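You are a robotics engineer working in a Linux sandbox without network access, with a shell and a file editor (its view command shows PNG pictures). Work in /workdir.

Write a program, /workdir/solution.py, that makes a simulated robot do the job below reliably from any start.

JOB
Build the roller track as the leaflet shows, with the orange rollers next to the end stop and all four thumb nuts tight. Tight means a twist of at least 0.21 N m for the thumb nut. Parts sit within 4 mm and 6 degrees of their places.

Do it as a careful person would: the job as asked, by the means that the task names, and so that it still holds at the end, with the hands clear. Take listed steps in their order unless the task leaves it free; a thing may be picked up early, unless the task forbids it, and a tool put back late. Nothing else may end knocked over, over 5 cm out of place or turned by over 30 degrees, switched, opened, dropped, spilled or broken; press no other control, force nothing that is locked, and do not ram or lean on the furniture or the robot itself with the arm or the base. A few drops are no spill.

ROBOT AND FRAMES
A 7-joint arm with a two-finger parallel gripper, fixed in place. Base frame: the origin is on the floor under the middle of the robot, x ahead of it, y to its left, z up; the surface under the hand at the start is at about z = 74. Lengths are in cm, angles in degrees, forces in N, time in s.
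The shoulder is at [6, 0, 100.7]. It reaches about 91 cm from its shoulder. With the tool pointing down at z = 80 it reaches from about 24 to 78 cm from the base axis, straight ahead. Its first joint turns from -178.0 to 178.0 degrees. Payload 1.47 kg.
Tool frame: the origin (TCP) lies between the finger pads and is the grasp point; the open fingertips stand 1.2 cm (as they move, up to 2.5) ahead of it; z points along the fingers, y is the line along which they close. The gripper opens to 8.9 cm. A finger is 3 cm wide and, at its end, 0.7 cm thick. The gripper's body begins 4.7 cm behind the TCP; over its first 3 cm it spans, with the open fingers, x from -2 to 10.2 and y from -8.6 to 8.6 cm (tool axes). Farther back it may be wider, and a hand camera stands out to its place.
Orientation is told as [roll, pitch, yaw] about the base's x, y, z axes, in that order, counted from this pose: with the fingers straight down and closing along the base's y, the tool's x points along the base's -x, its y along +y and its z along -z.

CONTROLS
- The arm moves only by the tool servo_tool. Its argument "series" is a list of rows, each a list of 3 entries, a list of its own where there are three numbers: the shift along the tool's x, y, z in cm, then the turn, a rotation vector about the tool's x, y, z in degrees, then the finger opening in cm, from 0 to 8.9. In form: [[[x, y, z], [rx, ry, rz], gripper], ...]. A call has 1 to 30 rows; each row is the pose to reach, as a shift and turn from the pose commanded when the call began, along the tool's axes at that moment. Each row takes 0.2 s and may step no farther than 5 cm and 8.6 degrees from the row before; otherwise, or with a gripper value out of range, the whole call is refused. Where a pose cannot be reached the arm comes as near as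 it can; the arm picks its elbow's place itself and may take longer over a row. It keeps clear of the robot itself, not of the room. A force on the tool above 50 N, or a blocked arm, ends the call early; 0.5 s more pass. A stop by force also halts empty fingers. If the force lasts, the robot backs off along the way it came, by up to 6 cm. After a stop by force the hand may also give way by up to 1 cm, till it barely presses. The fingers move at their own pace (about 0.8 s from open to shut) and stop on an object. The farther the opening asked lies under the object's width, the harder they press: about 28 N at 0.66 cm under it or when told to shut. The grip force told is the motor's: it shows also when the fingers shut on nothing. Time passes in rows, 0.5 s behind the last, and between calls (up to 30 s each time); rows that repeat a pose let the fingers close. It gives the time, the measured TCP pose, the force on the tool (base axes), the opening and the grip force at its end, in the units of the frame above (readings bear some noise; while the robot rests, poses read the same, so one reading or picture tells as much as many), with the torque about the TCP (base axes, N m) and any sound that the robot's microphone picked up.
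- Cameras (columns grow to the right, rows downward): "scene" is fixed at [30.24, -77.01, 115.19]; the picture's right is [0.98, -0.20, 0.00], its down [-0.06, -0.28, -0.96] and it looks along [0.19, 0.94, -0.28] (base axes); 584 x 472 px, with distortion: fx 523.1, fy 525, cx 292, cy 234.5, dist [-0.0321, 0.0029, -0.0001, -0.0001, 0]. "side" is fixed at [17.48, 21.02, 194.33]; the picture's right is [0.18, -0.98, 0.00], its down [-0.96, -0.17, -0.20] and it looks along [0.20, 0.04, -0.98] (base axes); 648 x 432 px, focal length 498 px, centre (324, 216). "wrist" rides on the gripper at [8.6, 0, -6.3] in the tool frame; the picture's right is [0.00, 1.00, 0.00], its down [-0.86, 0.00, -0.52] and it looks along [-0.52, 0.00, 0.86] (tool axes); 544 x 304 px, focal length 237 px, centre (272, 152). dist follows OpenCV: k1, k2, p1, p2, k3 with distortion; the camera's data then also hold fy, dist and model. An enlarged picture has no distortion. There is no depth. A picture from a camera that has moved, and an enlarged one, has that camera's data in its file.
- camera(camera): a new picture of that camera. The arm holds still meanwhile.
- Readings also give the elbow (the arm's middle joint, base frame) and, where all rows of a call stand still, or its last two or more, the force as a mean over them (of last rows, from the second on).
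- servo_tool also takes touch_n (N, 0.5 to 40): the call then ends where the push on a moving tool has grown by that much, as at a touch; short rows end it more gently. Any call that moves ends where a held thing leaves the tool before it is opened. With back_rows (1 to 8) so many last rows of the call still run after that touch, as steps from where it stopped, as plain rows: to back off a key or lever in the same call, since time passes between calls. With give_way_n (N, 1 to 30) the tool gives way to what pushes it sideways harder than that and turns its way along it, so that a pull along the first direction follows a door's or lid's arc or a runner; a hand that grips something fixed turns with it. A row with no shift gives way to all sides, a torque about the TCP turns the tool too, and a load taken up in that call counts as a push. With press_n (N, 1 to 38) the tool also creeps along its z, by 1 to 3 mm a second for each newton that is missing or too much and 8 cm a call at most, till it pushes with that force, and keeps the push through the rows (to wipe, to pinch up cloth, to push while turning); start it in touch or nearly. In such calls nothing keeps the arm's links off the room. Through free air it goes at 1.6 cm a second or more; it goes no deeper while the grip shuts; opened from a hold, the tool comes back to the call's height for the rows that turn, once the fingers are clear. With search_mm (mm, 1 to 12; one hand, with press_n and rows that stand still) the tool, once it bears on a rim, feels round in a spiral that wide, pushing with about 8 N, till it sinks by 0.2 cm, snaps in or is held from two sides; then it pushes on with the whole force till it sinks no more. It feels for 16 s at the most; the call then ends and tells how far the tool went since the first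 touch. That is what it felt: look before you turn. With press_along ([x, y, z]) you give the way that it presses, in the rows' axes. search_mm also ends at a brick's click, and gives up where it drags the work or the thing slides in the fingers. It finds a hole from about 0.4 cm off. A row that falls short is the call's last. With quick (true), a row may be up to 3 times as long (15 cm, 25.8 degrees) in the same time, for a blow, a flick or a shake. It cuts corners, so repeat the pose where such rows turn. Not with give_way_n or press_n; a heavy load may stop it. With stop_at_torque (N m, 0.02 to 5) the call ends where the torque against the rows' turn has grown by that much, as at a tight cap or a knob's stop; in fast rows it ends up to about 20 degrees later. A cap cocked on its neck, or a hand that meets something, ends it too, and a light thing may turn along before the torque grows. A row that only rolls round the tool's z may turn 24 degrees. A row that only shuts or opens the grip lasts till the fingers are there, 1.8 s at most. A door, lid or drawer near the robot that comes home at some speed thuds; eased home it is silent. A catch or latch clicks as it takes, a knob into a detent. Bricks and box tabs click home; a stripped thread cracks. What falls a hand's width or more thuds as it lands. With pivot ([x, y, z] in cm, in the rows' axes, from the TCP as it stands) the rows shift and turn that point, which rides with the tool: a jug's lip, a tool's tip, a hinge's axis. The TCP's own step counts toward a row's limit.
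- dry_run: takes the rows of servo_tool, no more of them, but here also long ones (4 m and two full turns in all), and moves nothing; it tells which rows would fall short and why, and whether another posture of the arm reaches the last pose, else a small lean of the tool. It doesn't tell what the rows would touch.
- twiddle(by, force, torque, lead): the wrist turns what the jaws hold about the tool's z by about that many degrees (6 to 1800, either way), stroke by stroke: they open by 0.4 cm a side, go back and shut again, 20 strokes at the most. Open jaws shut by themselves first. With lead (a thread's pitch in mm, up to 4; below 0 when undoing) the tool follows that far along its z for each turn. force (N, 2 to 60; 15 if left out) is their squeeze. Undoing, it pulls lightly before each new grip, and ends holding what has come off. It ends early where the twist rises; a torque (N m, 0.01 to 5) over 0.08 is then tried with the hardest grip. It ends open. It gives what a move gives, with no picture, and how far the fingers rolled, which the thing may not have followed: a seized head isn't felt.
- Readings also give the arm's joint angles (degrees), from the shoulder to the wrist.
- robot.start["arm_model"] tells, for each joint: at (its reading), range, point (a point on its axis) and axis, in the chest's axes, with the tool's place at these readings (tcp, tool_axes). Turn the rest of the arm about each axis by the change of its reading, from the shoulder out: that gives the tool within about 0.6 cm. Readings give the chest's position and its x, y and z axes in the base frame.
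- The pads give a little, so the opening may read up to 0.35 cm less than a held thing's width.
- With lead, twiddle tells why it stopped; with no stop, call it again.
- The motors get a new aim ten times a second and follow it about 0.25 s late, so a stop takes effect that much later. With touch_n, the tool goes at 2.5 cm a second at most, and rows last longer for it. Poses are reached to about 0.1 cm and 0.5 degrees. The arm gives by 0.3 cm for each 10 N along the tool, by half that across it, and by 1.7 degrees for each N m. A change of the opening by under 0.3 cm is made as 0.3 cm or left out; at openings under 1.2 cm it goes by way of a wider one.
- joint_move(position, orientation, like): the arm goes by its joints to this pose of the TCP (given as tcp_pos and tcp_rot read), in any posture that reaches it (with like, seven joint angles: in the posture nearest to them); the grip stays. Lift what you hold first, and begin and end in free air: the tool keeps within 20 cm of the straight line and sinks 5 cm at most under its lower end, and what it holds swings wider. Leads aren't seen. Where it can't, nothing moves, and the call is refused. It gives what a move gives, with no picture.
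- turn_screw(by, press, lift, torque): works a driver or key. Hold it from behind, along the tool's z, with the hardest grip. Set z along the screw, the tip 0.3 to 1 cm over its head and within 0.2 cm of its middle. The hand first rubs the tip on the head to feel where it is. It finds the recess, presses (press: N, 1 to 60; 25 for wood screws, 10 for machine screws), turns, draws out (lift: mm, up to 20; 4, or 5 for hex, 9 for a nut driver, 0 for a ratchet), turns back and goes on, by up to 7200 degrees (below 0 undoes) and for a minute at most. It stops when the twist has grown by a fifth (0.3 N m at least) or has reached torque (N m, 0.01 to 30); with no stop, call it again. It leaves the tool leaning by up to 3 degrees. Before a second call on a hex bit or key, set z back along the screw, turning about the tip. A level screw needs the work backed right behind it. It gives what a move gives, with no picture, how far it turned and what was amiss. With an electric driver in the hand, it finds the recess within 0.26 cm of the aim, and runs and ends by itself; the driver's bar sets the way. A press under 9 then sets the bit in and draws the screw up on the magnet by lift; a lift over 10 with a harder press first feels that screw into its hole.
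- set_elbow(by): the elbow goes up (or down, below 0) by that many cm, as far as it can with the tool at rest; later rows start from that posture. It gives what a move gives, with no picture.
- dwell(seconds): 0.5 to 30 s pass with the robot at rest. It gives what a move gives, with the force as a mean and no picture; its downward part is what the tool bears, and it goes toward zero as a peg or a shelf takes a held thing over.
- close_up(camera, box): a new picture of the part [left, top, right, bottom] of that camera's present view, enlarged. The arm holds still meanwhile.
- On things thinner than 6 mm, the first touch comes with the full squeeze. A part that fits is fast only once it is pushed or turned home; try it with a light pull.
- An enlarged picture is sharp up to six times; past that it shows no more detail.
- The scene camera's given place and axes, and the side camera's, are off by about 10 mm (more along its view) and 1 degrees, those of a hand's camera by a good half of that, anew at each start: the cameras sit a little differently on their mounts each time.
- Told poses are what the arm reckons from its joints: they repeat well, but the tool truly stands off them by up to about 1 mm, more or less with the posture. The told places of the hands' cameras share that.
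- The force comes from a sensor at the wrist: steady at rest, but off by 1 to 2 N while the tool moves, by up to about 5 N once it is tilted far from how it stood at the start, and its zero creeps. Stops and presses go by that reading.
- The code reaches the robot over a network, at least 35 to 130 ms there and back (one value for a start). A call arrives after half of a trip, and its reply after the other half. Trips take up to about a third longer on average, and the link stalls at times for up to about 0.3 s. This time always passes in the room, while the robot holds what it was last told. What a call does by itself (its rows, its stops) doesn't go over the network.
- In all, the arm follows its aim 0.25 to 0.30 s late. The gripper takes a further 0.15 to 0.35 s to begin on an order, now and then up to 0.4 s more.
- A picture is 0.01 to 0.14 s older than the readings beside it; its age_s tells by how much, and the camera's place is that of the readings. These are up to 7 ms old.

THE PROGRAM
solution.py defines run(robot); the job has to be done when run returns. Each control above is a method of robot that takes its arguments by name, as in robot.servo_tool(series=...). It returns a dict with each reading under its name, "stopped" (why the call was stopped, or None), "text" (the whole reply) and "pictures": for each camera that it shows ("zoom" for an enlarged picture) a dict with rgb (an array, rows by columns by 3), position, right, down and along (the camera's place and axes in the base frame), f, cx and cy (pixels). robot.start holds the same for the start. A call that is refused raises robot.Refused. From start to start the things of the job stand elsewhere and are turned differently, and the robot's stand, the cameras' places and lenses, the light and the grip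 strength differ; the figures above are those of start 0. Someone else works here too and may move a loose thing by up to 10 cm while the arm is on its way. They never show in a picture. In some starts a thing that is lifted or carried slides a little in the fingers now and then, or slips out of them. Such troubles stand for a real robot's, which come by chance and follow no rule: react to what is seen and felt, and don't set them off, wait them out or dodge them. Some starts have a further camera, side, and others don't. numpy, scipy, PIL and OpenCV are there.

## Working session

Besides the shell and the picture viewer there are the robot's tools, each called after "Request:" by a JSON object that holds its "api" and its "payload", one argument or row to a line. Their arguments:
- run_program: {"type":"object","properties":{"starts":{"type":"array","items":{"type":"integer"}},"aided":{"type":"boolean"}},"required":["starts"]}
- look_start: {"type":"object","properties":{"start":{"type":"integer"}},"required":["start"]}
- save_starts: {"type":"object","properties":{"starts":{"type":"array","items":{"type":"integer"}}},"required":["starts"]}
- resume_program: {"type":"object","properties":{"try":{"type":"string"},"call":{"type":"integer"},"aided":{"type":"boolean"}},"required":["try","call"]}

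Start 0 reads:
time_s: 0.0
tcp_pos: [39.94, 35.49, 106.96]
tcp_rot: [-0.1, 0.0, -0.2]
force: [0.0, 0.0, 0.0]
moment: [0.0, 0.0, 0.0]
gripper_width: 8.89
grip_force: 0.0
joint angles: [45.0, 2.4, 1.4, 97.3, -0.1, 80.4, -133.5]
elbow: [10.49, 4.69, 129.8]
chest position: [0.02, 0.0, 100.69]
chest axes: [[1.0, 0.0, 0.0], [0.0, 1.0, 0.0], [0.0, 0.0, 1.0]]
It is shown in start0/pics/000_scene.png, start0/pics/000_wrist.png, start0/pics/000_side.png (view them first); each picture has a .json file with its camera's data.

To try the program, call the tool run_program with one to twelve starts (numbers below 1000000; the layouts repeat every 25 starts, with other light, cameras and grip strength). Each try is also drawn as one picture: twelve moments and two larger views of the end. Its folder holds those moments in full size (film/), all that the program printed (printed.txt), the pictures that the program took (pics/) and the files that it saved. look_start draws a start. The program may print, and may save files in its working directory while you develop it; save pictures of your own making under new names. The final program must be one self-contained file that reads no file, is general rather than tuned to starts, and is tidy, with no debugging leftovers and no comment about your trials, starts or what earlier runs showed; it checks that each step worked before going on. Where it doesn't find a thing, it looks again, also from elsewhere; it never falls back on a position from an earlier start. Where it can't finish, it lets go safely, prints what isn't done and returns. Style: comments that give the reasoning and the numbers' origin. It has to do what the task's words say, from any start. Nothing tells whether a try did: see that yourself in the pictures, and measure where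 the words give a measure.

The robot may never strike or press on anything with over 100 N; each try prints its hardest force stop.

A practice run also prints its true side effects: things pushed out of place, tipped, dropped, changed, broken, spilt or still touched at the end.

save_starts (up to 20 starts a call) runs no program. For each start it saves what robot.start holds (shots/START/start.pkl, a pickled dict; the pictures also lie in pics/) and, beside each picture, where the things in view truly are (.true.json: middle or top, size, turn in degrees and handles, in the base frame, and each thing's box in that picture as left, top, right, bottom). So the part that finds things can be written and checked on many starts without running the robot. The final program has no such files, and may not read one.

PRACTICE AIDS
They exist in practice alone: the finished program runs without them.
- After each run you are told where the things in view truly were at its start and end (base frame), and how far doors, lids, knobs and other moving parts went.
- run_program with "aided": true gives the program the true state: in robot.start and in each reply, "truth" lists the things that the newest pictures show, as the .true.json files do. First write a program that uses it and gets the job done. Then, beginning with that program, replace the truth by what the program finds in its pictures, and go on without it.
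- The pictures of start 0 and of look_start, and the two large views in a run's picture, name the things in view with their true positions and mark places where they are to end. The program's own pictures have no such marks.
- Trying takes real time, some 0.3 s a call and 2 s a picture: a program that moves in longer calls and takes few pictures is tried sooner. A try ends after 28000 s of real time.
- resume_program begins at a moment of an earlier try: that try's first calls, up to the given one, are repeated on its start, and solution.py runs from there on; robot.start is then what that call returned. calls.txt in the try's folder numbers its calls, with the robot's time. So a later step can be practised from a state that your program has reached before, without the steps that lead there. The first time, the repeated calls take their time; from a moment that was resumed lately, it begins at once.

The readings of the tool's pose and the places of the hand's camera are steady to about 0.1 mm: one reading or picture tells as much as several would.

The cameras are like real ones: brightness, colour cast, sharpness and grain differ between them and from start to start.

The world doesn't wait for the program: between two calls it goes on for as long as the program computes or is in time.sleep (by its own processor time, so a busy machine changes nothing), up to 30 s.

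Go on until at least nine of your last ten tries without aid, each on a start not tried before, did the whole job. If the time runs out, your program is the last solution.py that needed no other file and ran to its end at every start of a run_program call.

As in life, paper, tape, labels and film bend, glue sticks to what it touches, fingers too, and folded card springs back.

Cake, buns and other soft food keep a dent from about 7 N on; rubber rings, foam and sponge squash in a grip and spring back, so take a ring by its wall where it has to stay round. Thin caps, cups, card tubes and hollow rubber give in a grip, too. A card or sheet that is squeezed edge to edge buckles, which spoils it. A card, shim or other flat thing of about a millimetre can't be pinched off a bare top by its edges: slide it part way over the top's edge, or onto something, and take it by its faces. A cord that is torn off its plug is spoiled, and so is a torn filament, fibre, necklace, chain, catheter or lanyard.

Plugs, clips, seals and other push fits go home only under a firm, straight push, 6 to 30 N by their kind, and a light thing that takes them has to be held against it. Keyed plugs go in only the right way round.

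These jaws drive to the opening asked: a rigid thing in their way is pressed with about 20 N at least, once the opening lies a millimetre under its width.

```bash
cd /workdir; ls -laR . | head -50; for f in start0/pics/*.json; do echo $f; cat $f; echo; done; nproc; free -g; python3 -c "import cv2, scipy, numpy; print(cv2.__version__, scipy.__version__, numpy.__version__)"
```

```text
.:
total 16
drwxr-xr-x  4 agent agent 4096 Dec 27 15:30 .
drwxr-xr-x 22 root  root  4096 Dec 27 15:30 ..
drwxr-xr-x  2 agent agent 4096 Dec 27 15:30 pics
drwxr-xr-x  3 agent agent 4096 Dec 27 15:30 start0

./pics:
total 8
drwxr-xr-x 2 agent agent 4096 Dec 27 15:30 .
drwxr-xr-x 4 agent agent 4096 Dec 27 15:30 ..

./start0:
total 12
drwxr-xr-x 3 agent agent 4096 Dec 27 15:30 .
drwxr-xr-x 4 agent agent 4096 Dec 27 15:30 ..
drwxr-xr-x 2 agent agent 4096 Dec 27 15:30 pics

./start0/pics:
total 1036
drwxr-xr-x 2 agent agent   4096 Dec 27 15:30 .
drwxr-xr-x 3 agent agent   4096 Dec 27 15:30 ..
-rw-r--r-- 1 agent agent    276 Jan  1  1970 000_scene.json
-rw-r--r-- 1 agent agent 357136 Jan  1  1970 000_scene.png
-rw-r--r-- 1 agent agent    196 Jan  1  1970 000_side.json
-rw-r--r-- 1 agent agent 422398 Jan  1  1970 000_side.png
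-rw-r--r-- 1 agent agent    194 Jan  1  1970 000_wrist.json
-rw-r--r-- 1 agent agent 253524 Jan  1  1970 000_wrist.png
start0/pics/000_scene.json
{"position": [30.24, -77.01, 115.19], "right": [0.9806, -0.1959, 0.0], "down": [-0.0558, -0.2795, -0.9585], "along": [0.1878, 0.9399, -0.285], "f": 523.1, "cx": 292.0, "cy": 234.5, "fy": 525.0, "dist": [-0.0321, 0.0029, -0.0001, -0.0001, 0], "model": "radial", "age_s": 0.114}
start0/pics/000_side.json
{"position": [17.48, 21.02, 194.33], "right": [0.1755, -0.9845, 0.0], "down": [-0.9637, -0.1718, -0.2045], "along": [0.2014, 0.0359, -0.9789], "f": 498.3, "cx": 324.0, "cy": 216.0, "age_s": 0.093}
start0/pics/000_wrist.json
{"position": [31.34, 35.54, 113.27], "right": [0.0036, 1.0, -0.001], "down": [0.8556, -0.0025, 0.5175], "along": [0.5175, -0.0027, -0.8556], "f": 236.8, "cx": 272.0, "cy": 152.0, "age_s": 0.098}
2
               total        used        free      shared  buff/cache   available
Mem:               3           0           3           0           0           3
Swap:              0           0           0
4.12.0 1.16.1 2.3.5
```

View /workdir/start0/pics/000_scene.png

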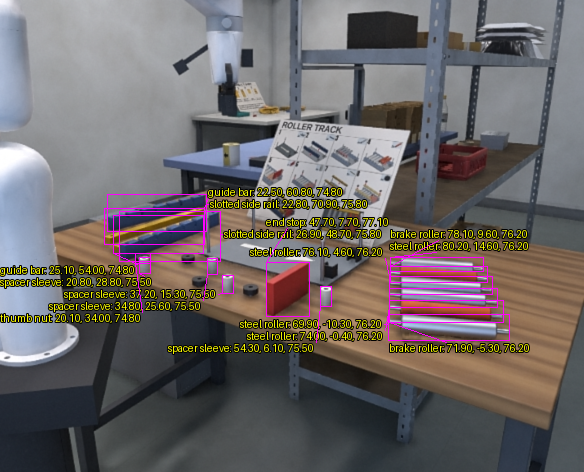

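View /workdir/start0/pics/000_wrist.png

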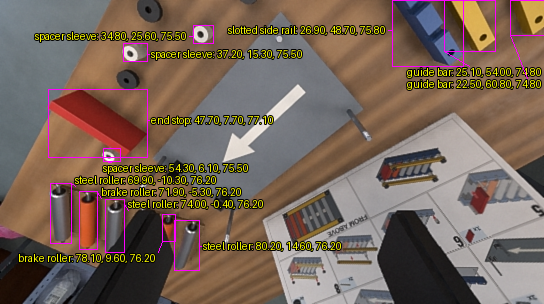

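View /workdir/start0/pics/000_side.png

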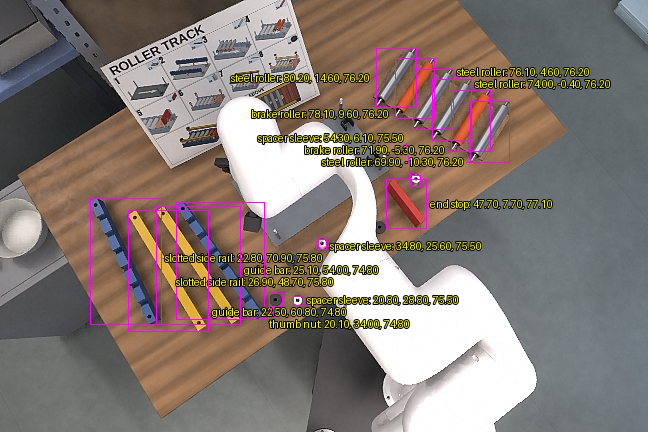

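Request:
{"api": "save_starts", "payload": {
  "starts": [0,1,2,3,4,5,6,7,8,9,10,11]
}}

```text
shots/0: start.pkl, pics/000_scene.true.json, pics/000_wrist.true.json, pics/000_side.true.json
shots/1: start.pkl, pics/000_scene.true.json, pics/000_wrist.true.json, pics/000_side.true.json
shots/2: start.pkl, pics/000_scene.true.json, pics/000_wrist.true.json, pics/000_side.true.json
shots/3: start.pkl, pics/000_scene.true.json, pics/000_wrist.true.json, pics/000_side.true.json
shots/4: start.pkl, pics/000_scene.true.json, pics/000_wrist.true.json, pics/000_side.true.json
shots/5: start.pkl, pics/000_scene.true.json, pics/000_wrist.true.json, pics/000_side.true.json
shots/6: start.pkl, pics/000_scene.true.json, pics/000_wrist.true.json, pics/000_side.true.json
shots/7: start.pkl, pics/000_scene.true.json, pics/000_wrist.true.json, pics/000_side.true.json
shots/8: start.pkl, pics/000_scene.true.json, pics/000_wrist.true.json, pics/000_side.true.json
shots/9: start.pkl, pics/000_scene.true.json, pics/000_wrist.true.json, pics/000_side.true.json
shots/10: start.pkl, pics/000_scene.true.json, pics/000_wrist.true.json, pics/000_side.true.json
shots/11: start.pkl, pics/000_scene.true.json, pics/000_wrist.true.json, pics/000_side.true.json
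```

```bash
cd /workdir; cat > solution.py <<'EOF'
import pickle
def run(robot):
    s = robot.start
    print({k:(v if k!='pictures' else list(v)) for k,v in s.items()})
    r = robot.close_up(camera='scene', box=[245,115,420,255])
    print(r['text'])
    r = robot.close_up(camera='scene', box=[265,115,345,180])
    r = robot.close_up(camera='side', box=[95,0,305,170])
    r = robot.close_up(camera='wrist', box=[260,110,544,304])
    print([m for m in dir(robot)])
EOF
```

```text
(no output)
```

Request:
{"api": "run_program", "payload": {
  "starts": [0],
  "aided": true
}}

```text
start 0: the program ran to its end; ended at 0 s after 4 calls; force stops 0; side effects: none; picture: runs/002_start0/film.png
truly, at the start (base frame, cm): slotted side rail middle [22.8, 70.9, 75.8], turned 40.0 degrees; guide bar middle [25.1, 54.0, 74.8], turned 46.0 degrees; slotted side rail middle [26.9, 48.7, 75.8], turned 47.0 degrees; guide bar middle [22.5, 60.8, 74.8], turned 44.0 degrees; steel roller middle [69.9, -10.3, 76.2], turned 0.0 degrees; steel roller middle [74.0, -0.4, 76.2], turned 0.0 degrees; steel roller middle [76.1, 4.6, 76.2], turned 0.0 degrees; steel roller middle [80.2, 14.6, 76.2], turned 0.0 degrees; brake roller middle [71.9, -5.3, 76.2], turned 0.0 degrees; brake roller middle [78.1, 9.6, 76.2], turned 0.0 degrees; spacer sleeve middle [20.8, 28.8, 75.5], turned -58.0 degrees; spacer sleeve middle [37.2, 15.3, 75.5], turned -129.0 degrees; spacer sleeve middle [34.8, 25.6, 75.5], turned 39.0 degrees; spacer sleeve middle [54.3, 6.1, 75.5], turned -62.0 degrees; end stop middle [47.7, 7.7, 77.1], turned -44.0 degrees; thumb nut middle [20.1, 34.0, 74.8], turned 136.0 degrees
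truly, at the end (base frame, cm): slotted side rail middle [22.8, 70.9, 75.8], turned 40.0 degrees; guide bar middle [25.1, 54.0, 74.8], turned 46.0 degrees; slotted side rail middle [26.9, 48.7, 75.8], turned 47.0 degrees; guide bar middle [22.5, 60.8, 74.8], turned 44.0 degrees; steel roller middle [69.9, -10.3, 76.2], turned 0.0 degrees; steel roller middle [74.0, -0.4, 76.2], turned 0.0 degrees; steel roller middle [76.1, 4.6, 76.2], turned 0.0 degrees; steel roller middle [80.2, 14.6, 76.2], turned 0.0 degrees; brake roller middle [71.9, -5.3, 76.2], turned 0.0 degrees; brake roller middle [78.1, 9.6, 76.2], turned 0.0 degrees; spacer sleeve middle [20.8, 28.8, 75.5], turned -58.0 degrees; spacer sleeve middle [37.2, 15.3, 75.5], turned -129.0 degrees; spacer sleeve middle [34.8, 25.6, 75.5], turned 39.0 degrees; spacer sleeve middle [54.3, 6.1, 75.5], turned -62.0 degrees; end stop middle [47.7, 7.7, 77.1], turned -44.0 degrees; thumb nut middle [20.1, 34.0, 74.8], turned 136.0 degrees
tilt': 90, 'foot_top_z': [74.8, 77.5]}, {'name': 'steel roller', 'centre': [80.2, 14.6, 76.2], 'size': [2.7, 2.7, 18.6], 'yaw': 0.0, 'tilt': 90, 'foot_top_z': [74.8, 77.5]}, {'name': 'brake roller', 'centre': [71.9, -5.3, 76.2], 'size': [2.7, 2.7, 18.6], 'yaw': 0.0, 'tilt': 90, 'foot_top_z': [74.8, 77.5]}, {'name': 'brake roller', 'centre': [78.1, 9.6, 76.2], 'size': [2.7, 2.7, 18.6], 'yaw': 0.0, 'tilt': 90, 'foot_top_z': [74.8, 77.5]}, {'name': 'spacer sleeve', 'centre': [20.8, 28.8, 75.5], 'size': [2.0, 2.0, 3.0], 'yaw': -58.0, 'tilt': 0, 'foot_top_z': [74.0, 77.0]}, {'name': 'spacer sleeve', 'centre': [37.2, 15.3, 75.5], 'size': [2.0, 2.0, 3.0], 'yaw': -129.0, 'tilt': 0, 'foot_top_z': [74.0, 77.0]}, {'name': 'spacer sleeve', 'centre': [34.8, 25.6, 75.5], 'size': [2.0, 2.0, 3.0],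 'yaw': 39.0, 'tilt': 0, 'foot_top_z': [74.0, 77.0]}, {'name': 'spacer sleeve', 'centre': [54.3, 6.1, 75.5], 'size': [2.0, 2.0, 3.0], 'yaw': -62.0, 'tilt': 0, 'foot_top_z': [74.0, 77.0]}, {'name': 'end stop', 'centre': [47.7, 7.7, 77.1], 'size': [1.6, 12.0, 6.2], 'yaw': -44.0, 'tilt': 0, 'foot_top_z': [74.0, 80.2]}, {'name': 'thumb nut', 'centre': [20.1, 34.0, 74.8], 'size': [3.0, 3.0, 1.6], 'yaw': 136.0, 'tilt': 0, 'foot_top_z': [74.0, 75.6]}], 'pictures': ['scene', 'wrist', 'side'], 'arm_model': {'at': [44.96, 2.4, 1.39, 97.25, -0.12, 80.43, -133.49], 'range': [[-175.0, 175.0], [-116.0, 118.0], [-175.0, 175.0], [-3.0, 181.0], [-175.0, 175.0], [-95.0, 178.0], [-175.0, 175.0]], 'point': [[6.0, 0.0, 0.0], [6.0, 0.0, 0.0], [6.87, 0.87, 29.27], [10.49, 4.66, 29.05], [34.7, 30.03, 30.95], [34.7, 30.03, 30.95], [39.94, 35.51, 21.24]], 'axis': [[0.0, 0.0, 1.0], [-0.7066, 0.7076, 0.0], [0.0296, 0.0296, 0.9991], [-0.7235, 0.6904, 0.001], [0.6805, 0.7133, -0.1677], [-0.7237, 0.6901, -0.001], [-0.0002, -0.0017, -1.0]], 'slides': [False, False, False, False, False, False, False], 'tcp': [39.94, 35.49, 6.26], 'tool_axes': [[-1.0, 0.0027, 0.0002], [0.0027, 1.0, -0.0017], [-0.0002, -0.0017, -1.0]]}}
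3.33 times; it has an f, cx and cy of its own
['Refused', '__class__', '__delattr__', '__dict__', '__dir__', '__doc__', '__eq__', '__firstlineno__', '__format__', '__ge__', '__getattr__', '__getattribute__', '__getstate__', '__gt__', '__hash__', '__init__', '__init_subclass__', '__le__', '__lt__', '__module__', '__ne__', '__new__', '__reduce__', '__reduce_ex__', '__repr__', '__setattr__', '__sizeof__', '__static_attributes__', '__str__', '__subclasshook__', '__weakref__', '_answer', '_n', 'start']
```

```bash
cd /workdir; ls -R runs shots/0; cat runs/002_start0/printed.txt | head -c 6000; echo; for f in shots/0/pics/*.true.json; do echo $f; cat $f; echo; done
```

```text
runs:
002_start0

runs/002_start0:
calls.txt
film
film.png
pics
printed.txt
solution.py

runs/002_start0/film:
00_0s.png
01_0s.png
02_0s.png
03_0s.png
04_0s.png
05_0s.png
06_0s.png
07_0s.png
08_0s.png
09_0s.png
10_0s.png
11_0s.png

runs/002_start0/pics:
000_scene.json
000_scene.png
000_side.json
000_side.png
000_wrist.json
000_wrist.png
001_zoom.json
001_zoom.png
002_zoom.json
002_zoom.png
003_zoom.json
003_zoom.png
004_zoom.json
004_zoom.png

shots/0:
pics
start.pkl

shots/0/pics:
000_scene.json
000_scene.png
000_scene.true.json
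000_side.json
000_side.png
000_side.true.json
000_wrist.json
000_wrist.png
000_wrist.true.json
{'stopped': None, 'text': 'time_s: 0.0\ntcp_pos: [39.94, 35.49, 106.96]\ntcp_rot: [-0.1, 0.0, -0.2]\nforce: [0.0, 0.0, 0.0]\nmoment: [0.0, 0.0, 0.0]\ngripper_width: 8.89\ngrip_force: 0.0\njoint angles: [45.0, 2.4, 1.4, 97.3, -0.1, 80.4, -133.5]\nelbow: [10.49, 4.69, 129.8]\nchest position: [0.02, 0.0, 100.69]\nchest axes: [[1.0, 0.0, 0.0], [0.0, 1.0, 0.0], [0.0, 0.0, 1.0]]', 'time_s': 0.0, 'tcp_pos': [39.94, 35.49, 106.96], 'tcp_rot': [-0.1, 0.0, -0.2], 'force': [0.0, 0.0, 0.0], 'moment': [0.0, 0.0, 0.0], 'gripper_width': 8.89, 'grip_force': 0.0, 'joint angles': [45.0, 2.4, 1.4, 97.3, -0.1, 80.4, -133.5], 'elbow': [10.49, 4.69, 129.8], 'chest position': [0.02, 0.0, 100.69], 'chest axes': [[1.0, 0.0, 0.0], [0.0, 1.0, 0.0], [0.0, 0.0, 1.0]], 'truth': [{'name': 'slotted side rail', 'centre': [22.8, 70.9, 75.8], 'size': [33.0, 2.0, 3.6], 'yaw': 40.0, 'tilt': 0, 'foot_top_z': [74.0, 77.6]}, {'name': 'guide bar', 'centre': [25.1, 54.0, 74.8], 'size': [33.0, 2.2, 1.6], 'yaw': 46.0, 'tilt': 0, 'foot_top_z': [74.0, 75.6]}, {'name': 'slotted side rail', 'centre': [26.9, 48.7, 75.8], 'size': [33.0, 2.0, 3.6], 'yaw': 47.0, 'tilt': 0, 'foot_top_z': [74.0, 77.6]}, {'name': 'guide bar', 'centre': [22.5, 60.8, 74.8], 'size': [33.0, 2.2, 1.6], 'yaw': 44.0, 'tilt': 0, 'foot_top_z': [74.0, 75.6]}, {'name': 'steel roller', 'centre': [69.9, -10.3, 76.2], 'size': [2.7, 2.7, 18.6], 'yaw': 0.0, 'tilt': 90, 'foot_top_z': [74.8, 77.5]}, {'name': 'steel roller', 'centre': [74.0, -0.4, 76.2], 'size': [2.7, 2.7, 18.6], 'yaw': 0.0, 'tilt': 90, 'foot_top_z': [74.8, 77.5]}, {'name': 'steel roller', 'centre': [76.1, 4.6, 76.2], 'size': [2.7, 2.7, 18.6], 'yaw': 0.0, 'tilt': 90, 'foot_top_z': [74.8, 77.5]}, {'name':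 'steel roller', 'centre': [80.2, 14.6, 76.2], 'size': [2.7, 2.7, 18.6], 'yaw': 0.0, 'tilt': 90, 'foot_top_z': [74.8, 77.5]}, {'name': 'brake roller', 'centre': [71.9, -5.3, 76.2], 'size': [2.7, 2.7, 18.6], 'yaw': 0.0, 'tilt': 90, 'foot_top_z': [74.8, 77.5]}, {'name': 'brake roller', 'centre': [78.1, 9.6, 76.2], 'size': [2.7, 2.7, 18.6], 'yaw': 0.0, 'tilt': 90, 'foot_top_z': [74.8, 77.5]}, {'name': 'spacer sleeve', 'centre': [20.8, 28.8, 75.5], 'size': [2.0, 2.0, 3.0], 'yaw': -58.0, 'tilt': 0, 'foot_top_z': [74.0, 77.0]}, {'name': 'spacer sleeve', 'centre': [37.2, 15.3, 75.5], 'size': [2.0, 2.0, 3.0], 'yaw': -129.0, 'tilt': 0, 'foot_top_z': [74.0, 77.0]}, {'name': 'spacer sleeve', 'centre': [34.8, 25.6, 75.5], 'size': [2.0, 2.0, 3.0], 'yaw': 39.0, 'tilt': 0, 'foot_top_z': [74.0, 77.0]}, {'name': 'spacer sleeve', 'centre': [54.3, 6.1, 75.5], 'size': [2.0, 2.0, 3.0], 'yaw': -62.0, 'tilt': 0, 'foot_top_z': [74.0, 77.0]}, {'name': 'end stop', 'centre': [47.7, 7.7, 77.1], 'size': [1.6, 12.0, 6.2], 'yaw': -44.0, 'tilt': 0, 'foot_top_z': [74.0, 80.2]}, {'name': 'thumb nut', 'centre': [20.1, 34.0, 74.8], 'size': [3.0, 3.0, 1.6], 'yaw': 136.0, 'tilt': 0, 'foot_top_z': [74.0, 75.6]}], 'pictures': ['scene', 'wrist', 'side'], 'arm_model': {'at': [44.96, 2.4, 1.39, 97.25, -0.12, 80.43, -133.49], 'range': [[-175.0, 175.0], [-116.0, 118.0], [-175.0, 175.0], [-3.0, 181.0], [-175.0, 175.0], [-95.0, 178.0], [-175.0, 175.0]], 'point': [[6.0, 0.0, 0.0], [6.0, 0.0, 0.0], [6.87, 0.87, 29.27], [10.49, 4.66, 29.05], [34.7, 30.03, 30.95], [34.7, 30.03, 30.95], [39.94, 35.51, 21.24]], 'axis': [[0.0, 0.0, 1.0], [-0.7066, 0.7076, 0.0], [0.0296, 0.0296, 0.9991], [-0.7235, 0.6904, 0.001], [0.6805, 0.7133, -0.1677], [-0.7237, 0.6901, -0.001], [-0.0002, -0.0017, -1.0]], 'slides': [False, False, False,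 False, False, False, False], 'tcp': [39.94, 35.49, 6.26], 'tool_axes': [[-1.0, 0.0027, 0.0002], [0.0027, 1.0, -0.0017], [-0.0002, -0.0017, -1.0]]}}
3.33 times; it has an f, cx and cy of its own
['Refused', '__class__', '__delattr__', '__dict__', '__dir__', '__doc__', '__eq__', '__firstlineno__', '__format__', '__ge__', '__getattr__', '__getattribute__', '__getstate__', '__gt__', '__hash__', '__init__', '__init_subclass__', '__le__', '__lt__', '__module__', '__ne__', '__new__', '__reduce__', '__reduce_ex__', '__repr__', '__setattr__', '__sizeof__', '__static_attributes__', '__str__', '__subclasshook__', '__weakref__', '_answer', '_n', 'start']

shots/0/pics/000_scene.true.json
{"time_s": 0.0, "things": [{"name": "slotted side rail", "centre": [22.8, 70.9, 75.8], "size": [33.0, 2.0, 3.6], "yaw": 40.0, "tilt": 0, "foot_top_z": [74.0, 77.6], "box": [107, 194, 206, 231]}, {"name": "guide bar", "centre": [25.1, 54.0, 74.8], "size": [33.0, 2.2, 1.6], "yaw": 46.0, "tilt": 0, "foot_top_z": [74.0, 75.6], "box": [113, 215, 203, 253]}, {"name": "slotted side rail", "centre": [26.9, 48.7, 75.8], "size": [33.0, 2.0, 3.6], "yaw": 47.0, "tilt": 0, "foot_top_z": [74.0, 77.6], "box": [119, 211, 220, 261]}, {"name": "guide bar", "centre": [22.5, 60.8, 74.8], "size": [33.0, 2.2, 1.6], "yaw": 44.0, "tilt": 0, "foot_top_z": [74.0, 75.6], "box": [104, 208, 204, 244]}, {"name": "steel roller", "centre": [69.9, -10.3, 76.2], "size": [2.7, 2.7, 18.6], "yaw": 0.0, "tilt": 90, "foot_top_z": [74.8, 77.5], "box": [388, 314, 509, 340]}, {"name": "steel roller", "centre": [74.0, -0.4, 76.2], "size": [2.7, 2.7, 18.6], "yaw": 0.0, "tilt": 90, "foot_top_z": [74.8, 77.5], "box": [389, 288, 497, 307]}, {"name": "steel roller", "centre": [76.1, 4.6, 76.2], "size": [2.7, 2.7, 18.6], "yaw": 0.0, "tilt": 90, "foot_top_z":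 [74.8, 77.5], "box": [389, 276, 492, 294]}, {"name": "steel roller", "centre": [80.2, 14.6, 76.2], "size": [2.7, 2.7, 18.6], "yaw": 0.0, "tilt": 90, "foot_top_z": [74.8, 77.5], "box": [390, 257, 483, 271]}, {"name": "brake roller", "centre": [71.9, -5.3, 76.2], "size": [2.7, 2.7, 18.6], "yaw": 0.0, "tilt": 90, "foot_top_z": [74.8, 77.5], "box": [389, 300, 503, 322]}, {"name": "brake roller", "centre": [78.1, 9.6, 76.2], "size": [2.7, 2.7, 18.6], "yaw": 0.0, "tilt": 90, "foot_top_z": [74.8, 77.5], "box": [390, 266, 487, 282]}, {"name": "spacer sleeve", "centre": [20.8, 28.8, 75.5], "size": [2.0, 2.0, 3.0], "yaw": -58.0, "tilt": 0, "foot_top_z": [74.0, 77.0], "box": [139, 257, 150, 273]}, {"name": "spacer sleeve", "centre": [37.2, 15.3, 75.5], "size": [2.0, 2.0, 3.0], "yaw": -129.0, "tilt": 0, "foot_top_z": [74.0, 77.0], "box": [222, 275, 233, 293]}, {"name": "spacer sleeve", "centre": [34.8, 25.6, 75.5], "size": [2.0, 2.0, 3.0], "yaw": 39.0, "tilt": 0, "foot_top_z": [74.0, 77.0], "box": [207, 258, 217, 274]}, {"name": "spacer sleeve", "centre": [54.3, 6.1, 75.5], "size": [2.0, 2.0, 3.0], "yaw": -62.0, "tilt": 0, "foot_top_z": [74.0, 77.0], "box": [320, 286, 331, 306]}, {"name": "end stop", "centre": [47.7, 7.7, 77.1], "size": [1.6, 12.0, 6.2], "yaw": -44.0, "tilt": 0, "foot_top_z": [74.0, 80.2], "box": [266, 262, 309, 316]}, {"name": "thumb nut", "centre": [20.1, 34.0, 74.8], "size": [3.0, 3.0, 1.6], "yaw": 136.0, "tilt": 0, "foot_top_z": [74.0, 75.6], "box": [135, 253, 150, 263]}]}
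shots/0/pics/000_side.true.json
{"time_s": 0.0, "things": [{"name": "slotted side rail", "centre": [22.8, 70.9, 75.8], "size": [33.0, 2.0, 3.6], "yaw": 40.0, "tilt": 0, "foot_top_z": [74.0, 77.6], "box": [90, 198, 161, 324]}, {"name": "guide bar", "centre": [25.1, 54.0, 74.8], "size": [33.0, 2.2, 1.6], "yaw": 46.0, "tilt": 0, "foot_top_z": [74.0, 75.6], "box": [156, 206, 240, 324]}, {"name": "slotted side rail", "centre": [26.9, 48.7, 75.8], "size": [33.0, 2.0, 3.6], "yaw": 47.0, "tilt": 0, "foot_top_z": [74.0, 77.6], "box": [176, 202, 264, 319]}, {"name": "guide bar", "centre": [22.5, 60.8, 74.8], "size": [33.0, 2.2, 1.6], "yaw": 44.0, "tilt": 0, "foot_top_z": [74.0, 75.6], "box": [128, 210, 208, 331]}, {"name": "steel roller", "centre": [69.9, -10.3, 76.2], "size": [2.7, 2.7, 18.6], "yaw": 0.0, "tilt": 90, "foot_top_z": [74.8, 77.5], "box": [470, 101, 509, 162]}, {"name": "steel roller", "centre": [74.0, -0.4, 76.2], "size": [2.7, 2.7, 18.6], "yaw": 0.0, "tilt": 90, "foot_top_z": [74.8, 77.5], "box": [432, 79, 471, 140]}, {"name": "steel roller", "centre": [76.1, 4.6, 76.2], "size": [2.7, 2.7, 18.6], "yaw": 0.0, "tilt": 90, "foot_top_z": [74.8, 77.5], "box": [413, 69, 453, 129]}, {"name": "steel roller", "centre": [80.2, 14.6, 76.2], "size": [2.7, 2.7, 18.6], "yaw": 0.0, "tilt": 90, "foot_top_z": [74.8, 77.5], "box": [376, 48, 416, 107]}, {"name": "brake roller", "centre": [71.9, -5.3, 76.2], "size": [2.7, 2.7, 18.6], "yaw": 0.0, "tilt": 90, "foot_top_z": [74.8, 77.5], "box": [451, 90, 490, 151]}, {"name": "brake roller", "centre": [78.1, 9.6, 76.2], "size": [2.7, 2.7, 18.6], "yaw": 0.0, "tilt": 90, "foot_top_z": [74.8, 77.5], "box": [395, 58, 434, 118]}, {"name": "spacer sleeve", "centre": [20.8, 28.8, 75.5], "size": [2.0, 2.0, 3.0], "yaw": -58.0, "tilt": 0, "foot_top_z":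 [74.0, 77.0], "box": [293, 296, 303, 305]}, {"name": "spacer sleeve", "centre": [37.2, 15.3, 75.5], "size": [2.0, 2.0, 3.0], "yaw": -129.0, "tilt": 0, "foot_top_z": [74.0, 77.0]}, {"name": "spacer sleeve", "centre": [34.8, 25.6, 75.5], "size": [2.0, 2.0, 3.0], "yaw": 39.0, "tilt": 0, "foot_top_z": [74.0, 77.0], "box": [318, 239, 326, 249]}, {"name": "spacer sleeve", "centre": [54.3, 6.1, 75.5], "size": [2.0, 2.0, 3.0], "yaw": -62.0, "tilt": 0, "foot_top_z": [74.0, 77.0], "box": [410, 175, 420, 186]}, {"name": "end stop", "centre": [47.7, 7.7, 77.1], "size": [1.6, 12.0, 6.2], "yaw": -44.0, "tilt": 0, "foot_top_z": [74.0, 80.2], "box": [386, 179, 426, 228]}, {"name": "thumb nut", "centre": [20.1, 34.0, 74.8], "size": [3.0, 3.0, 1.6], "yaw": 136.0, "tilt": 0, "foot_top_z": [74.0, 75.6], "box": [269, 293, 282, 306]}]}
shots/0/pics/000_wrist.true.json
{"time_s": 0.0, "things": [{"name": "slotted side rail", "centre": [22.8, 70.9, 75.8], "size": [33.0, 2.0, 3.6], "yaw": 40.0, "tilt": 0, "foot_top_z": [74.0, 77.6]}, {"name": "guide bar", "centre": [25.1, 54.0, 74.8], "size": [33.0, 2.2, 1.6], "yaw": 46.0, "tilt": 0, "foot_top_z": [74.0, 75.6], "box": [444, 0, 495, 51]}, {"name": "slotted side rail", "centre": [26.9, 48.7, 75.8], "size": [33.0, 2.0, 3.6], "yaw": 47.0, "tilt": 0, "foot_top_z": [74.0, 77.6], "box": [392, 0, 463, 66]}, {"name": "guide bar", "centre": [22.5, 60.8, 74.8], "size": [33.0, 2.2, 1.6], "yaw": 44.0, "tilt": 0, "foot_top_z": [74.0, 75.6], "box": [510, 0, 544, 35]}, {"name": "steel roller", "centre": [69.9, -10.3, 76.2], "size": [2.7, 2.7, 18.6], "yaw": 0.0, "tilt": 90, "foot_top_z": [74.8, 77.5], "box": [50, 183, 71, 243]}, {"name": "steel roller", "centre": [74.0, -0.4, 76.2], "size": [2.7, 2.7, 18.6], "yaw": 0.0, "tilt": 90, "foot_top_z": [74.8, 77.5], "box":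 [105, 199, 124, 252]}, {"name": "steel roller", "centre": [76.1, 4.6, 76.2], "size": [2.7, 2.7, 18.6], "yaw": 0.0, "tilt": 90, "foot_top_z": [74.8, 77.5]}, {"name": "steel roller", "centre": [80.2, 14.6, 76.2], "size": [2.7, 2.7, 18.6], "yaw": 0.0, "tilt": 90, "foot_top_z": [74.8, 77.5], "box": [174, 220, 199, 270]}, {"name": "brake roller", "centre": [71.9, -5.3, 76.2], "size": [2.7, 2.7, 18.6], "yaw": 0.0, "tilt": 90, "foot_top_z": [74.8, 77.5], "box": [79, 191, 97, 249]}, {"name": "brake roller", "centre": [78.1, 9.6, 76.2], "size": [2.7, 2.7, 18.6], "yaw": 0.0, "tilt": 90, "foot_top_z": [74.8, 77.5], "box": [162, 214, 175, 241]}, {"name": "spacer sleeve", "centre": [20.8, 28.8, 75.5], "size": [2.0, 2.0, 3.0], "yaw": -58.0, "tilt": 0, "foot_top_z": [74.0, 77.0]}, {"name": "spacer sleeve", "centre": [37.2, 15.3, 75.5], "size": [2.0, 2.0, 3.0], "yaw": -129.0, "tilt": 0, "foot_top_z": [74.0, 77.0], "box": [123, 43, 147, 61]}, {"name": "spacer sleeve", "centre": [34.8, 25.6, 75.5], "size": [2.0, 2.0, 3.0], "yaw": 39.0, "tilt": 0, "foot_top_z": [74.0, 77.0], "box": [193, 25, 213, 43]}, {"name": "spacer sleeve", "centre": [54.3, 6.1, 75.5], "size": [2.0, 2.0, 3.0], "yaw": -62.0, "tilt": 0, "foot_top_z": [74.0, 77.0], "box": [103, 148, 120, 161]}, {"name": "end stop", "centre": [47.7, 7.7, 77.1], "size": [1.6, 12.0, 6.2], "yaw": -44.0, "tilt": 0, "foot_top_z": [74.0, 80.2], "box": [48, 89, 147, 157]}, {"name": "thumb nut", "centre": [20.1, 34.0, 74.8], "size": [3.0, 3.0, 1.6], "yaw": 136.0, "tilt": 0, "foot_top_z": [74.0, 75.6]}]}
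```

View /workdir/runs/002_start0/pics/001_zoom.png

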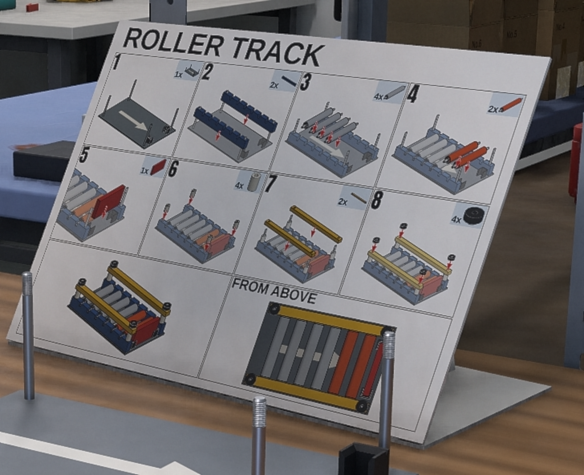

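View /workdir/runs/002_start0/pics/003_zoom.png

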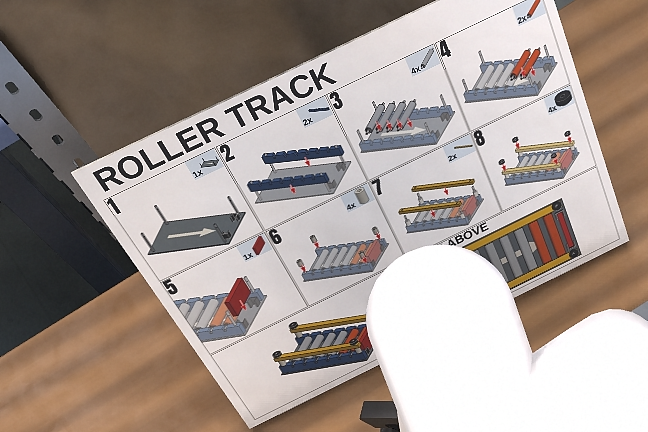

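View /workdir/runs/002_start0/film.png

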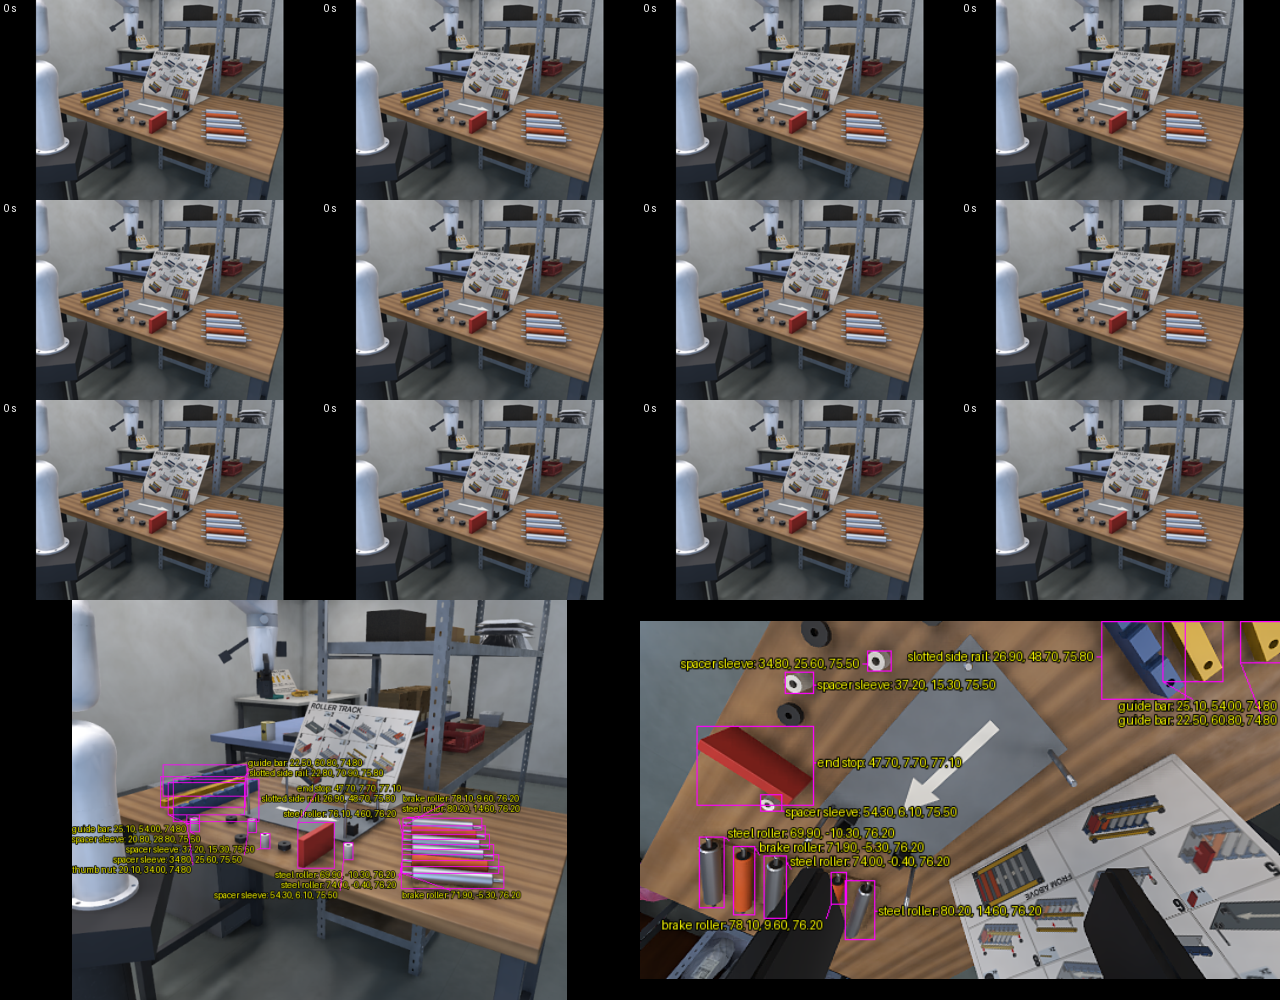

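```bash
cd /workdir; mkdir -p tmp; cat > tmp/mont.py <<'EOF'
import pickle, numpy as np, cv2, sys
for cam in ['scene','side','wrist']:
    ims=[]
    for i in range(12):
        s=pickle.load(open(f'shots/{i}/start.pkl','rb'))
        if cam=='scene':
            print(i, s['tcp_pos'], s['tcp_rot'], s['joint angles'], s['chest position'], list(s['pictures']))
            for k,p in s['pictures'].items(): print('   ',k,p['rgb'].shape,{a:(np.round(b,3).tolist() if not isinstance(b,str) else b) for a,b in p.items() if a in ('position','along','f','dist','model')})
        im=s['pictures'][cam]['rgb'] if cam in s['pictures'] else np.zeros((10,10,3),np.uint8)
        im=cv2.resize(im,(480,int(480*0.75) if cam!='wrist' else 270))
        cv2.putText(im,str(i),(5,20),0,0.7,(255,255,0),2)
        ims.append(im)
    M=np.vstack([np.hstack(ims[i*4:i*4+4]) for i in range(3)])
    cv2.imwrite(f'tmp/m_{cam}.png',M[...,::-1])
EOF
python3 tmp/mont.py
cat > solution.py <<'EOF'
def run(robot):
    for box in [[265,128,345,178],[335,133,415,185],[258,155,338,205],[325,165,405,215],[250,185,330,235],[315,195,395,245],[300,215,390,290]]:
        r = robot.close_up(camera='scene', box=box)
    for box in [[120,45,200,98],[200,0,280,53],[135,90,215,143],[220,40,300,93],[170,100,250,153]]:
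        r = robot.close_up(camera='side', box=box)
        print(r['text'])
EOF
```

```text
0 [39.94, 35.49, 106.96] [-0.1, 0.0, -0.2] [45.0, 2.4, 1.4, 97.3, -0.1, 80.4, -133.5] [0.02, 0.0, 100.69] ['scene', 'wrist', 'side']
    scene (472, 584, 3) {'position': [30.24, -77.01, 115.19], 'along': [0.188, 0.94, -0.285], 'f': 523.1, 'dist': [-0.032, 0.003, -0.0, -0.0, 0.0], 'model': 'radial'}
    wrist (304, 544, 3) {'position': [31.34, 35.54, 113.27], 'along': [0.518, -0.003, -0.856], 'f': 236.8}
    side (432, 648, 3) {'position': [17.48, 21.02, 194.33], 'along': [0.201, 0.036, -0.979], 'f': 498.3}
1 [44.94, 11.0, 101.6] [0.0, 0.0, -0.1] [95.8, -40.1, -62.1, 121.2, -35.1, 82.1, -133.9] [-0.02, -0.01, 100.7] ['scene', 'wrist', 'side']
    scene (472, 584, 3) {'position': [-11.43, -71.85, 116.89], 'along': [0.745, 0.593, -0.306], 'f': 502.5, 'dist': [-0.032, 0.003, -0.0, -0.0, 0.0], 'model': 'radial'}
    wrist (304, 544, 3) {'position': [36.35, 11.0, 107.9], 'along': [0.517, -0.001, -0.856], 'f': 236.8}
    side (432, 648, 3) {'position': [67.13, -8.76, 223.78], 'along': [-0.057, 0.018, -0.998], 'f': 593.5}
2 [42.23, -16.26, 108.17] [0.0, 0.0, -0.1] [-41.7, -16.4, 14.9, 114.3, 4.2, 81.6, 152.0] [-0.01, -0.01, 100.72] ['scene', 'wrist', 'side']
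    scene (472, 584, 3) {'position': [-1.29, 77.33, 106.27], 'along': [0.635, -0.736, -0.234], 'f': 452.2, 'dist': [-0.032, 0.003, -0.0, -0.0, 0.0], 'model': 'radial'}
    wrist (304, 544, 3) {'position': [33.64, -16.25, 114.48], 'along': [0.516, -0.001, -0.856], 'f': 236.8}
    side (432, 648, 3) {'position': [40.43, -11.75, 191.35], 'along': [0.101, 0.004, -0.995], 'f': 444.1}
3 [46.04, -5.11, 106.58] [0.1, 0.0, 0.0] [-94.1, -45.7, 59.4, 113.1, 38.2, 93.6, 138.4] [0.01, 0.01, 100.7] ['scene', 'wrist', 'side']
    scene (472, 584, 3) {'position': [27.03, 101.99, 110.68], 'along': [0.428, -0.858, -0.284], 'f': 481.9, 'dist': [-0.032, 0.003, -0.0, -0.0, 0.0], 'model': 'radial'}
    wrist (304, 544, 3) {'position': [37.44, -5.1, 112.87], 'along': [0.517, 0.002, -0.856], 'f': 236.8}
    side (432, 648, 3) {'position': [45.46, 44.26, 185.82], 'along': [0.208, -0.274, -0.939], 'f': 452.6}
4 [27.47, -34.15, 108.92] [0.0, 0.0, -0.1] [-58.6, -14.5, 0.6, 112.0, 0.1, 82.5, 122.1] [0.01, 0.01, 100.72] ['scene', 'wrist', 'side']
    scene (472, 584, 3) {'position': [-13.88, -121.95, 133.57], 'along': [0.55, 0.748, -0.372], 'f': 611.5, 'dist': [-0.032, 0.003, -0.0, -0.0, 0.0], 'model': 'radial'}
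    wrist (304, 544, 3) {'position': [18.82, -34.15, 115.23], 'along': [0.517, -0.0, -0.856], 'f': 236.8}
    side (432, 648, 3) {'position': [42.83, 17.04, 183.43], 'along': [0.174, -0.255, -0.951], 'f': 447.5}
5 [34.04, -34.5, 99.43] [0.0, 0.0, -0.1] [-50.9, -5.7, 0.0, 118.8, 0.0, 67.0, 129.2] [0.01, 0.02, 100.69] ['scene', 'wrist', 'side']
    scene (472, 584, 3) {'position': [27.75, -92.85, 128.13], 'along': [0.265, 0.839, -0.475], 'f': 490.8, 'dist': [-0.032, 0.003, -0.0, -0.0, 0.0], 'model': 'radial'}
    wrist (304, 544, 3) {'position': [25.46, -34.47, 105.75], 'along': [0.518, -0.002, -0.855], 'f': 236.8}
    side (432, 648, 3) {'position': [33.07, -2.53, 189.88], 'along': [0.271, -0.02, -0.962], 'f': 593.5}
6 [44.49, 29.51, 104.56] [0.0, 0.0, 0.0] [35.1, 1.1, 2.4, 102.7, -0.1, 76.2, -142.5] [-0.01, 0.01, 100.69] ['scene', 'wrist', 'side']
    scene (472, 584, 3) {'position': [-18.58, -63.64, 117.93], 'along': [0.755, 0.573, -0.319], 'f': 521.0, 'dist': [-0.032, 0.003, -0.0, -0.0, 0.0], 'model': 'radial'}
    wrist (304, 544, 3) {'position': [35.91, 29.5, 110.87], 'along': [0.516, -0.0, -0.856], 'f': 236.8}
    side (432, 648, 3) {'position': [35.41, 11.44, 192.64], 'along': [0.166, -0.079, -0.983], 'f': 535.0}
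7 [45.0, 10.98, 100.19] [0.0, -0.1, 0.0] [95.6, -39.9, -63.2, 123.0, -35.6, 79.9, -133.8] [0.01, 0.02, 100.71] ['scene', 'wrist', 'side']
    scene (472, 584, 3) {'position': [80.11, -69.39, 119.75], 'along': [-0.299, 0.871, -0.39], 'f': 569.5, 'dist': [-0.032, 0.003, -0.0, -0.0, 0.0], 'model': 'radial'}
    wrist (304, 544, 3) {'position': [36.4, 11.02, 106.49], 'along': [0.52, -0.001, -0.854], 'f': 236.8}
    side (432, 648, 3) {'position': [17.4, -19.09, 221.73], 'along': [0.136, 0.289, -0.948], 'f': 593.5}
8 [40.45, 22.51, 107.01] [0.0, -0.1, -0.1] [47.7, -13.5, -12.7, 113.8, -3.0, 79.4, -144.1] [-0.01, 0.0, 100.71] ['scene', 'wrist', 'side']
    scene (472, 584, 3) {'position': [-7.29, 70.9, 126.81], 'along': [0.606, -0.652, -0.455], 'f': 503.5, 'dist': [-0.032, 0.003, -0.0, -0.0, 0.0], 'model': 'radial'}
    wrist (304, 544, 3) {'position': [31.87, 22.51, 113.32], 'along': [0.518, 0.0, -0.855], 'f': 236.8}
    side (432, 648, 3) {'position': [33.25, -22.34, 187.05], 'along': [0.208, 0.104, -0.972], 'f': 492.3}
9 [40.34, 3.72, 105.37] [0.1, 0.0, -0.1] [72.3, -44.1, -46.2, 125.7, -30.1, 88.4, -143.6] [-0.0, -0.0, 100.69] ['scene', 'wrist', 'side']
    scene (472, 584, 3) {'position': [-34.11, 96.32, 138.61], 'along': [0.652, -0.654, -0.384], 'f': 603.4, 'dist': [-0.032, 0.003, -0.0, -0.0, 0.0], 'model': 'radial'}
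    wrist (304, 544, 3) {'position': [31.67, 3.75, 111.66], 'along': [0.517, 0.001, -0.856], 'f': 236.8}
    side (432, 648, 3) {'position': [67.25, -9.67, 195.02], 'along': [-0.078, 0.03, -0.996], 'f': 530.0}
10 [40.54, -23.82, 108.93] [-0.1, 0.0, 0.1] [-37.0, -11.3, 2.2, 108.9, 0.4, 82.4, 145.0] [0.0, -0.01, 100.68] ['scene', 'wrist', 'side']
    scene (472, 584, 3) {'position': [-25.15, -56.75, 117.22], 'along': [0.772, 0.545, -0.326], 'f': 597.1, 'dist': [-0.032, 0.003, -0.0, -0.0, 0.0], 'model': 'radial'}
    wrist (304, 544, 3) {'position': [31.9, -23.84, 115.24], 'along': [0.516, 0.0, -0.856], 'f': 236.8}
    side (432, 648, 3) {'position': [22.74, 33.27, 189.65], 'along': [0.252, -0.184, -0.95], 'f': 491.0}
11 [43.82, 7.14, 108.94] [0.0, 0.0, -0.1] [86.0, -38.5, -52.7, 113.3, -29.7, 92.1, -141.0] [0.0, -0.0, 100.69] ['scene', 'wrist', 'side']
    scene (472, 584, 3) {'position': [-9.23, 64.65, 117.6], 'along': [0.633, -0.693, -0.346], 'f': 472.7, 'dist': [-0.032, 0.003, -0.0, -0.0, 0.0], 'model': 'radial'}
    wrist (304, 544, 3) {'position': [35.23, 7.18, 115.24], 'along': [0.517, -0.0, -0.856], 'f': 236.8}
    side (432, 648, 3) {'position': [12.8, -47.96, 220.21], 'along': [0.272, 0.175, -0.946], 'f': 593.5}
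```

Request:
{"api": "run_program", "payload": {
  "starts": [0],
  "aided": true
}}

```text
start 0: the program ran to its end; ended at 1 s after 12 calls; force stops 0; side effects: none; picture: runs/003_start0/film.png
truly, at the start (base frame, cm): slotted side rail middle [22.8, 70.9, 75.8], turned 40.0 degrees; guide bar middle [25.1, 54.0, 74.8], turned 46.0 degrees; slotted side rail middle [26.9, 48.7, 75.8], turned 47.0 degrees; guide bar middle [22.5, 60.8, 74.8], turned 44.0 degrees; steel roller middle [69.9, -10.3, 76.2], turned 0.0 degrees; steel roller middle [74.0, -0.4, 76.2], turned 0.0 degrees; steel roller middle [76.1, 4.6, 76.2], turned 0.0 degrees; steel roller middle [80.2, 14.6, 76.2], turned 0.0 degrees; brake roller middle [71.9, -5.3, 76.2], turned 0.0 degrees; brake roller middle [78.1, 9.6, 76.2], turned 0.0 degrees; spacer sleeve middle [20.8, 28.8, 75.5], turned -58.0 degrees; spacer sleeve middle [37.2, 15.3, 75.5], turned -129.0 degrees; spacer sleeve middle [34.8, 25.6, 75.5], turned 39.0 degrees; spacer sleeve middle [54.3, 6.1, 75.5], turned -62.0 degrees; end stop middle [47.7, 7.7, 77.1], turned -44.0 degrees; thumb nut middle [20.1, 34.0, 74.8], turned 136.0 degrees
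truly, at the end (base frame, cm): slotted side rail middle [22.8, 70.9, 75.8], turned 40.0 degrees; guide bar middle [25.1, 54.0, 74.8], turned 46.0 degrees; slotted side rail middle [26.9, 48.7, 75.8], turned 47.0 degrees; guide bar middle [22.5, 60.8, 74.8], turned 44.0 degrees; steel roller middle [69.9, -10.3, 76.2], turned 0.0 degrees; steel roller middle [74.0, -0.4, 76.2], turned 0.0 degrees; steel roller middle [76.1, 4.6, 76.2], turned 0.0 degrees; steel roller middle [80.2, 14.6, 76.2], turned 0.0 degrees; brake roller middle [71.9, -5.3, 76.2], turned 0.0 degrees; brake roller middle [78.1, 9.6, 76.2], turned 0.0 degrees; spacer sleeve middle [20.8, 28.8, 75.5], turned -58.0 degrees; spacer sleeve middle [37.2, 15.3, 75.5], turned -129.0 degrees; spacer sleeve middle [34.8, 25.6, 75.5], turned 39.0 degrees; spacer sleeve middle [54.3, 6.1, 75.5], turned -62.0 degrees; end stop middle [47.7, 7.7, 77.1], turned -44.0 degrees; thumb nut middle [20.1, 34.0, 74.8], turned 136.0 degrees
8.10 times; it has an f, cx and cy of its own
8.10 times; it has an f, cx and cy of its own
8.10 times; it has an f, cx and cy of its own
8.10 times; it has an f, cx and cy of its own
8.10 times; it has an f, cx and cy of its own
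```

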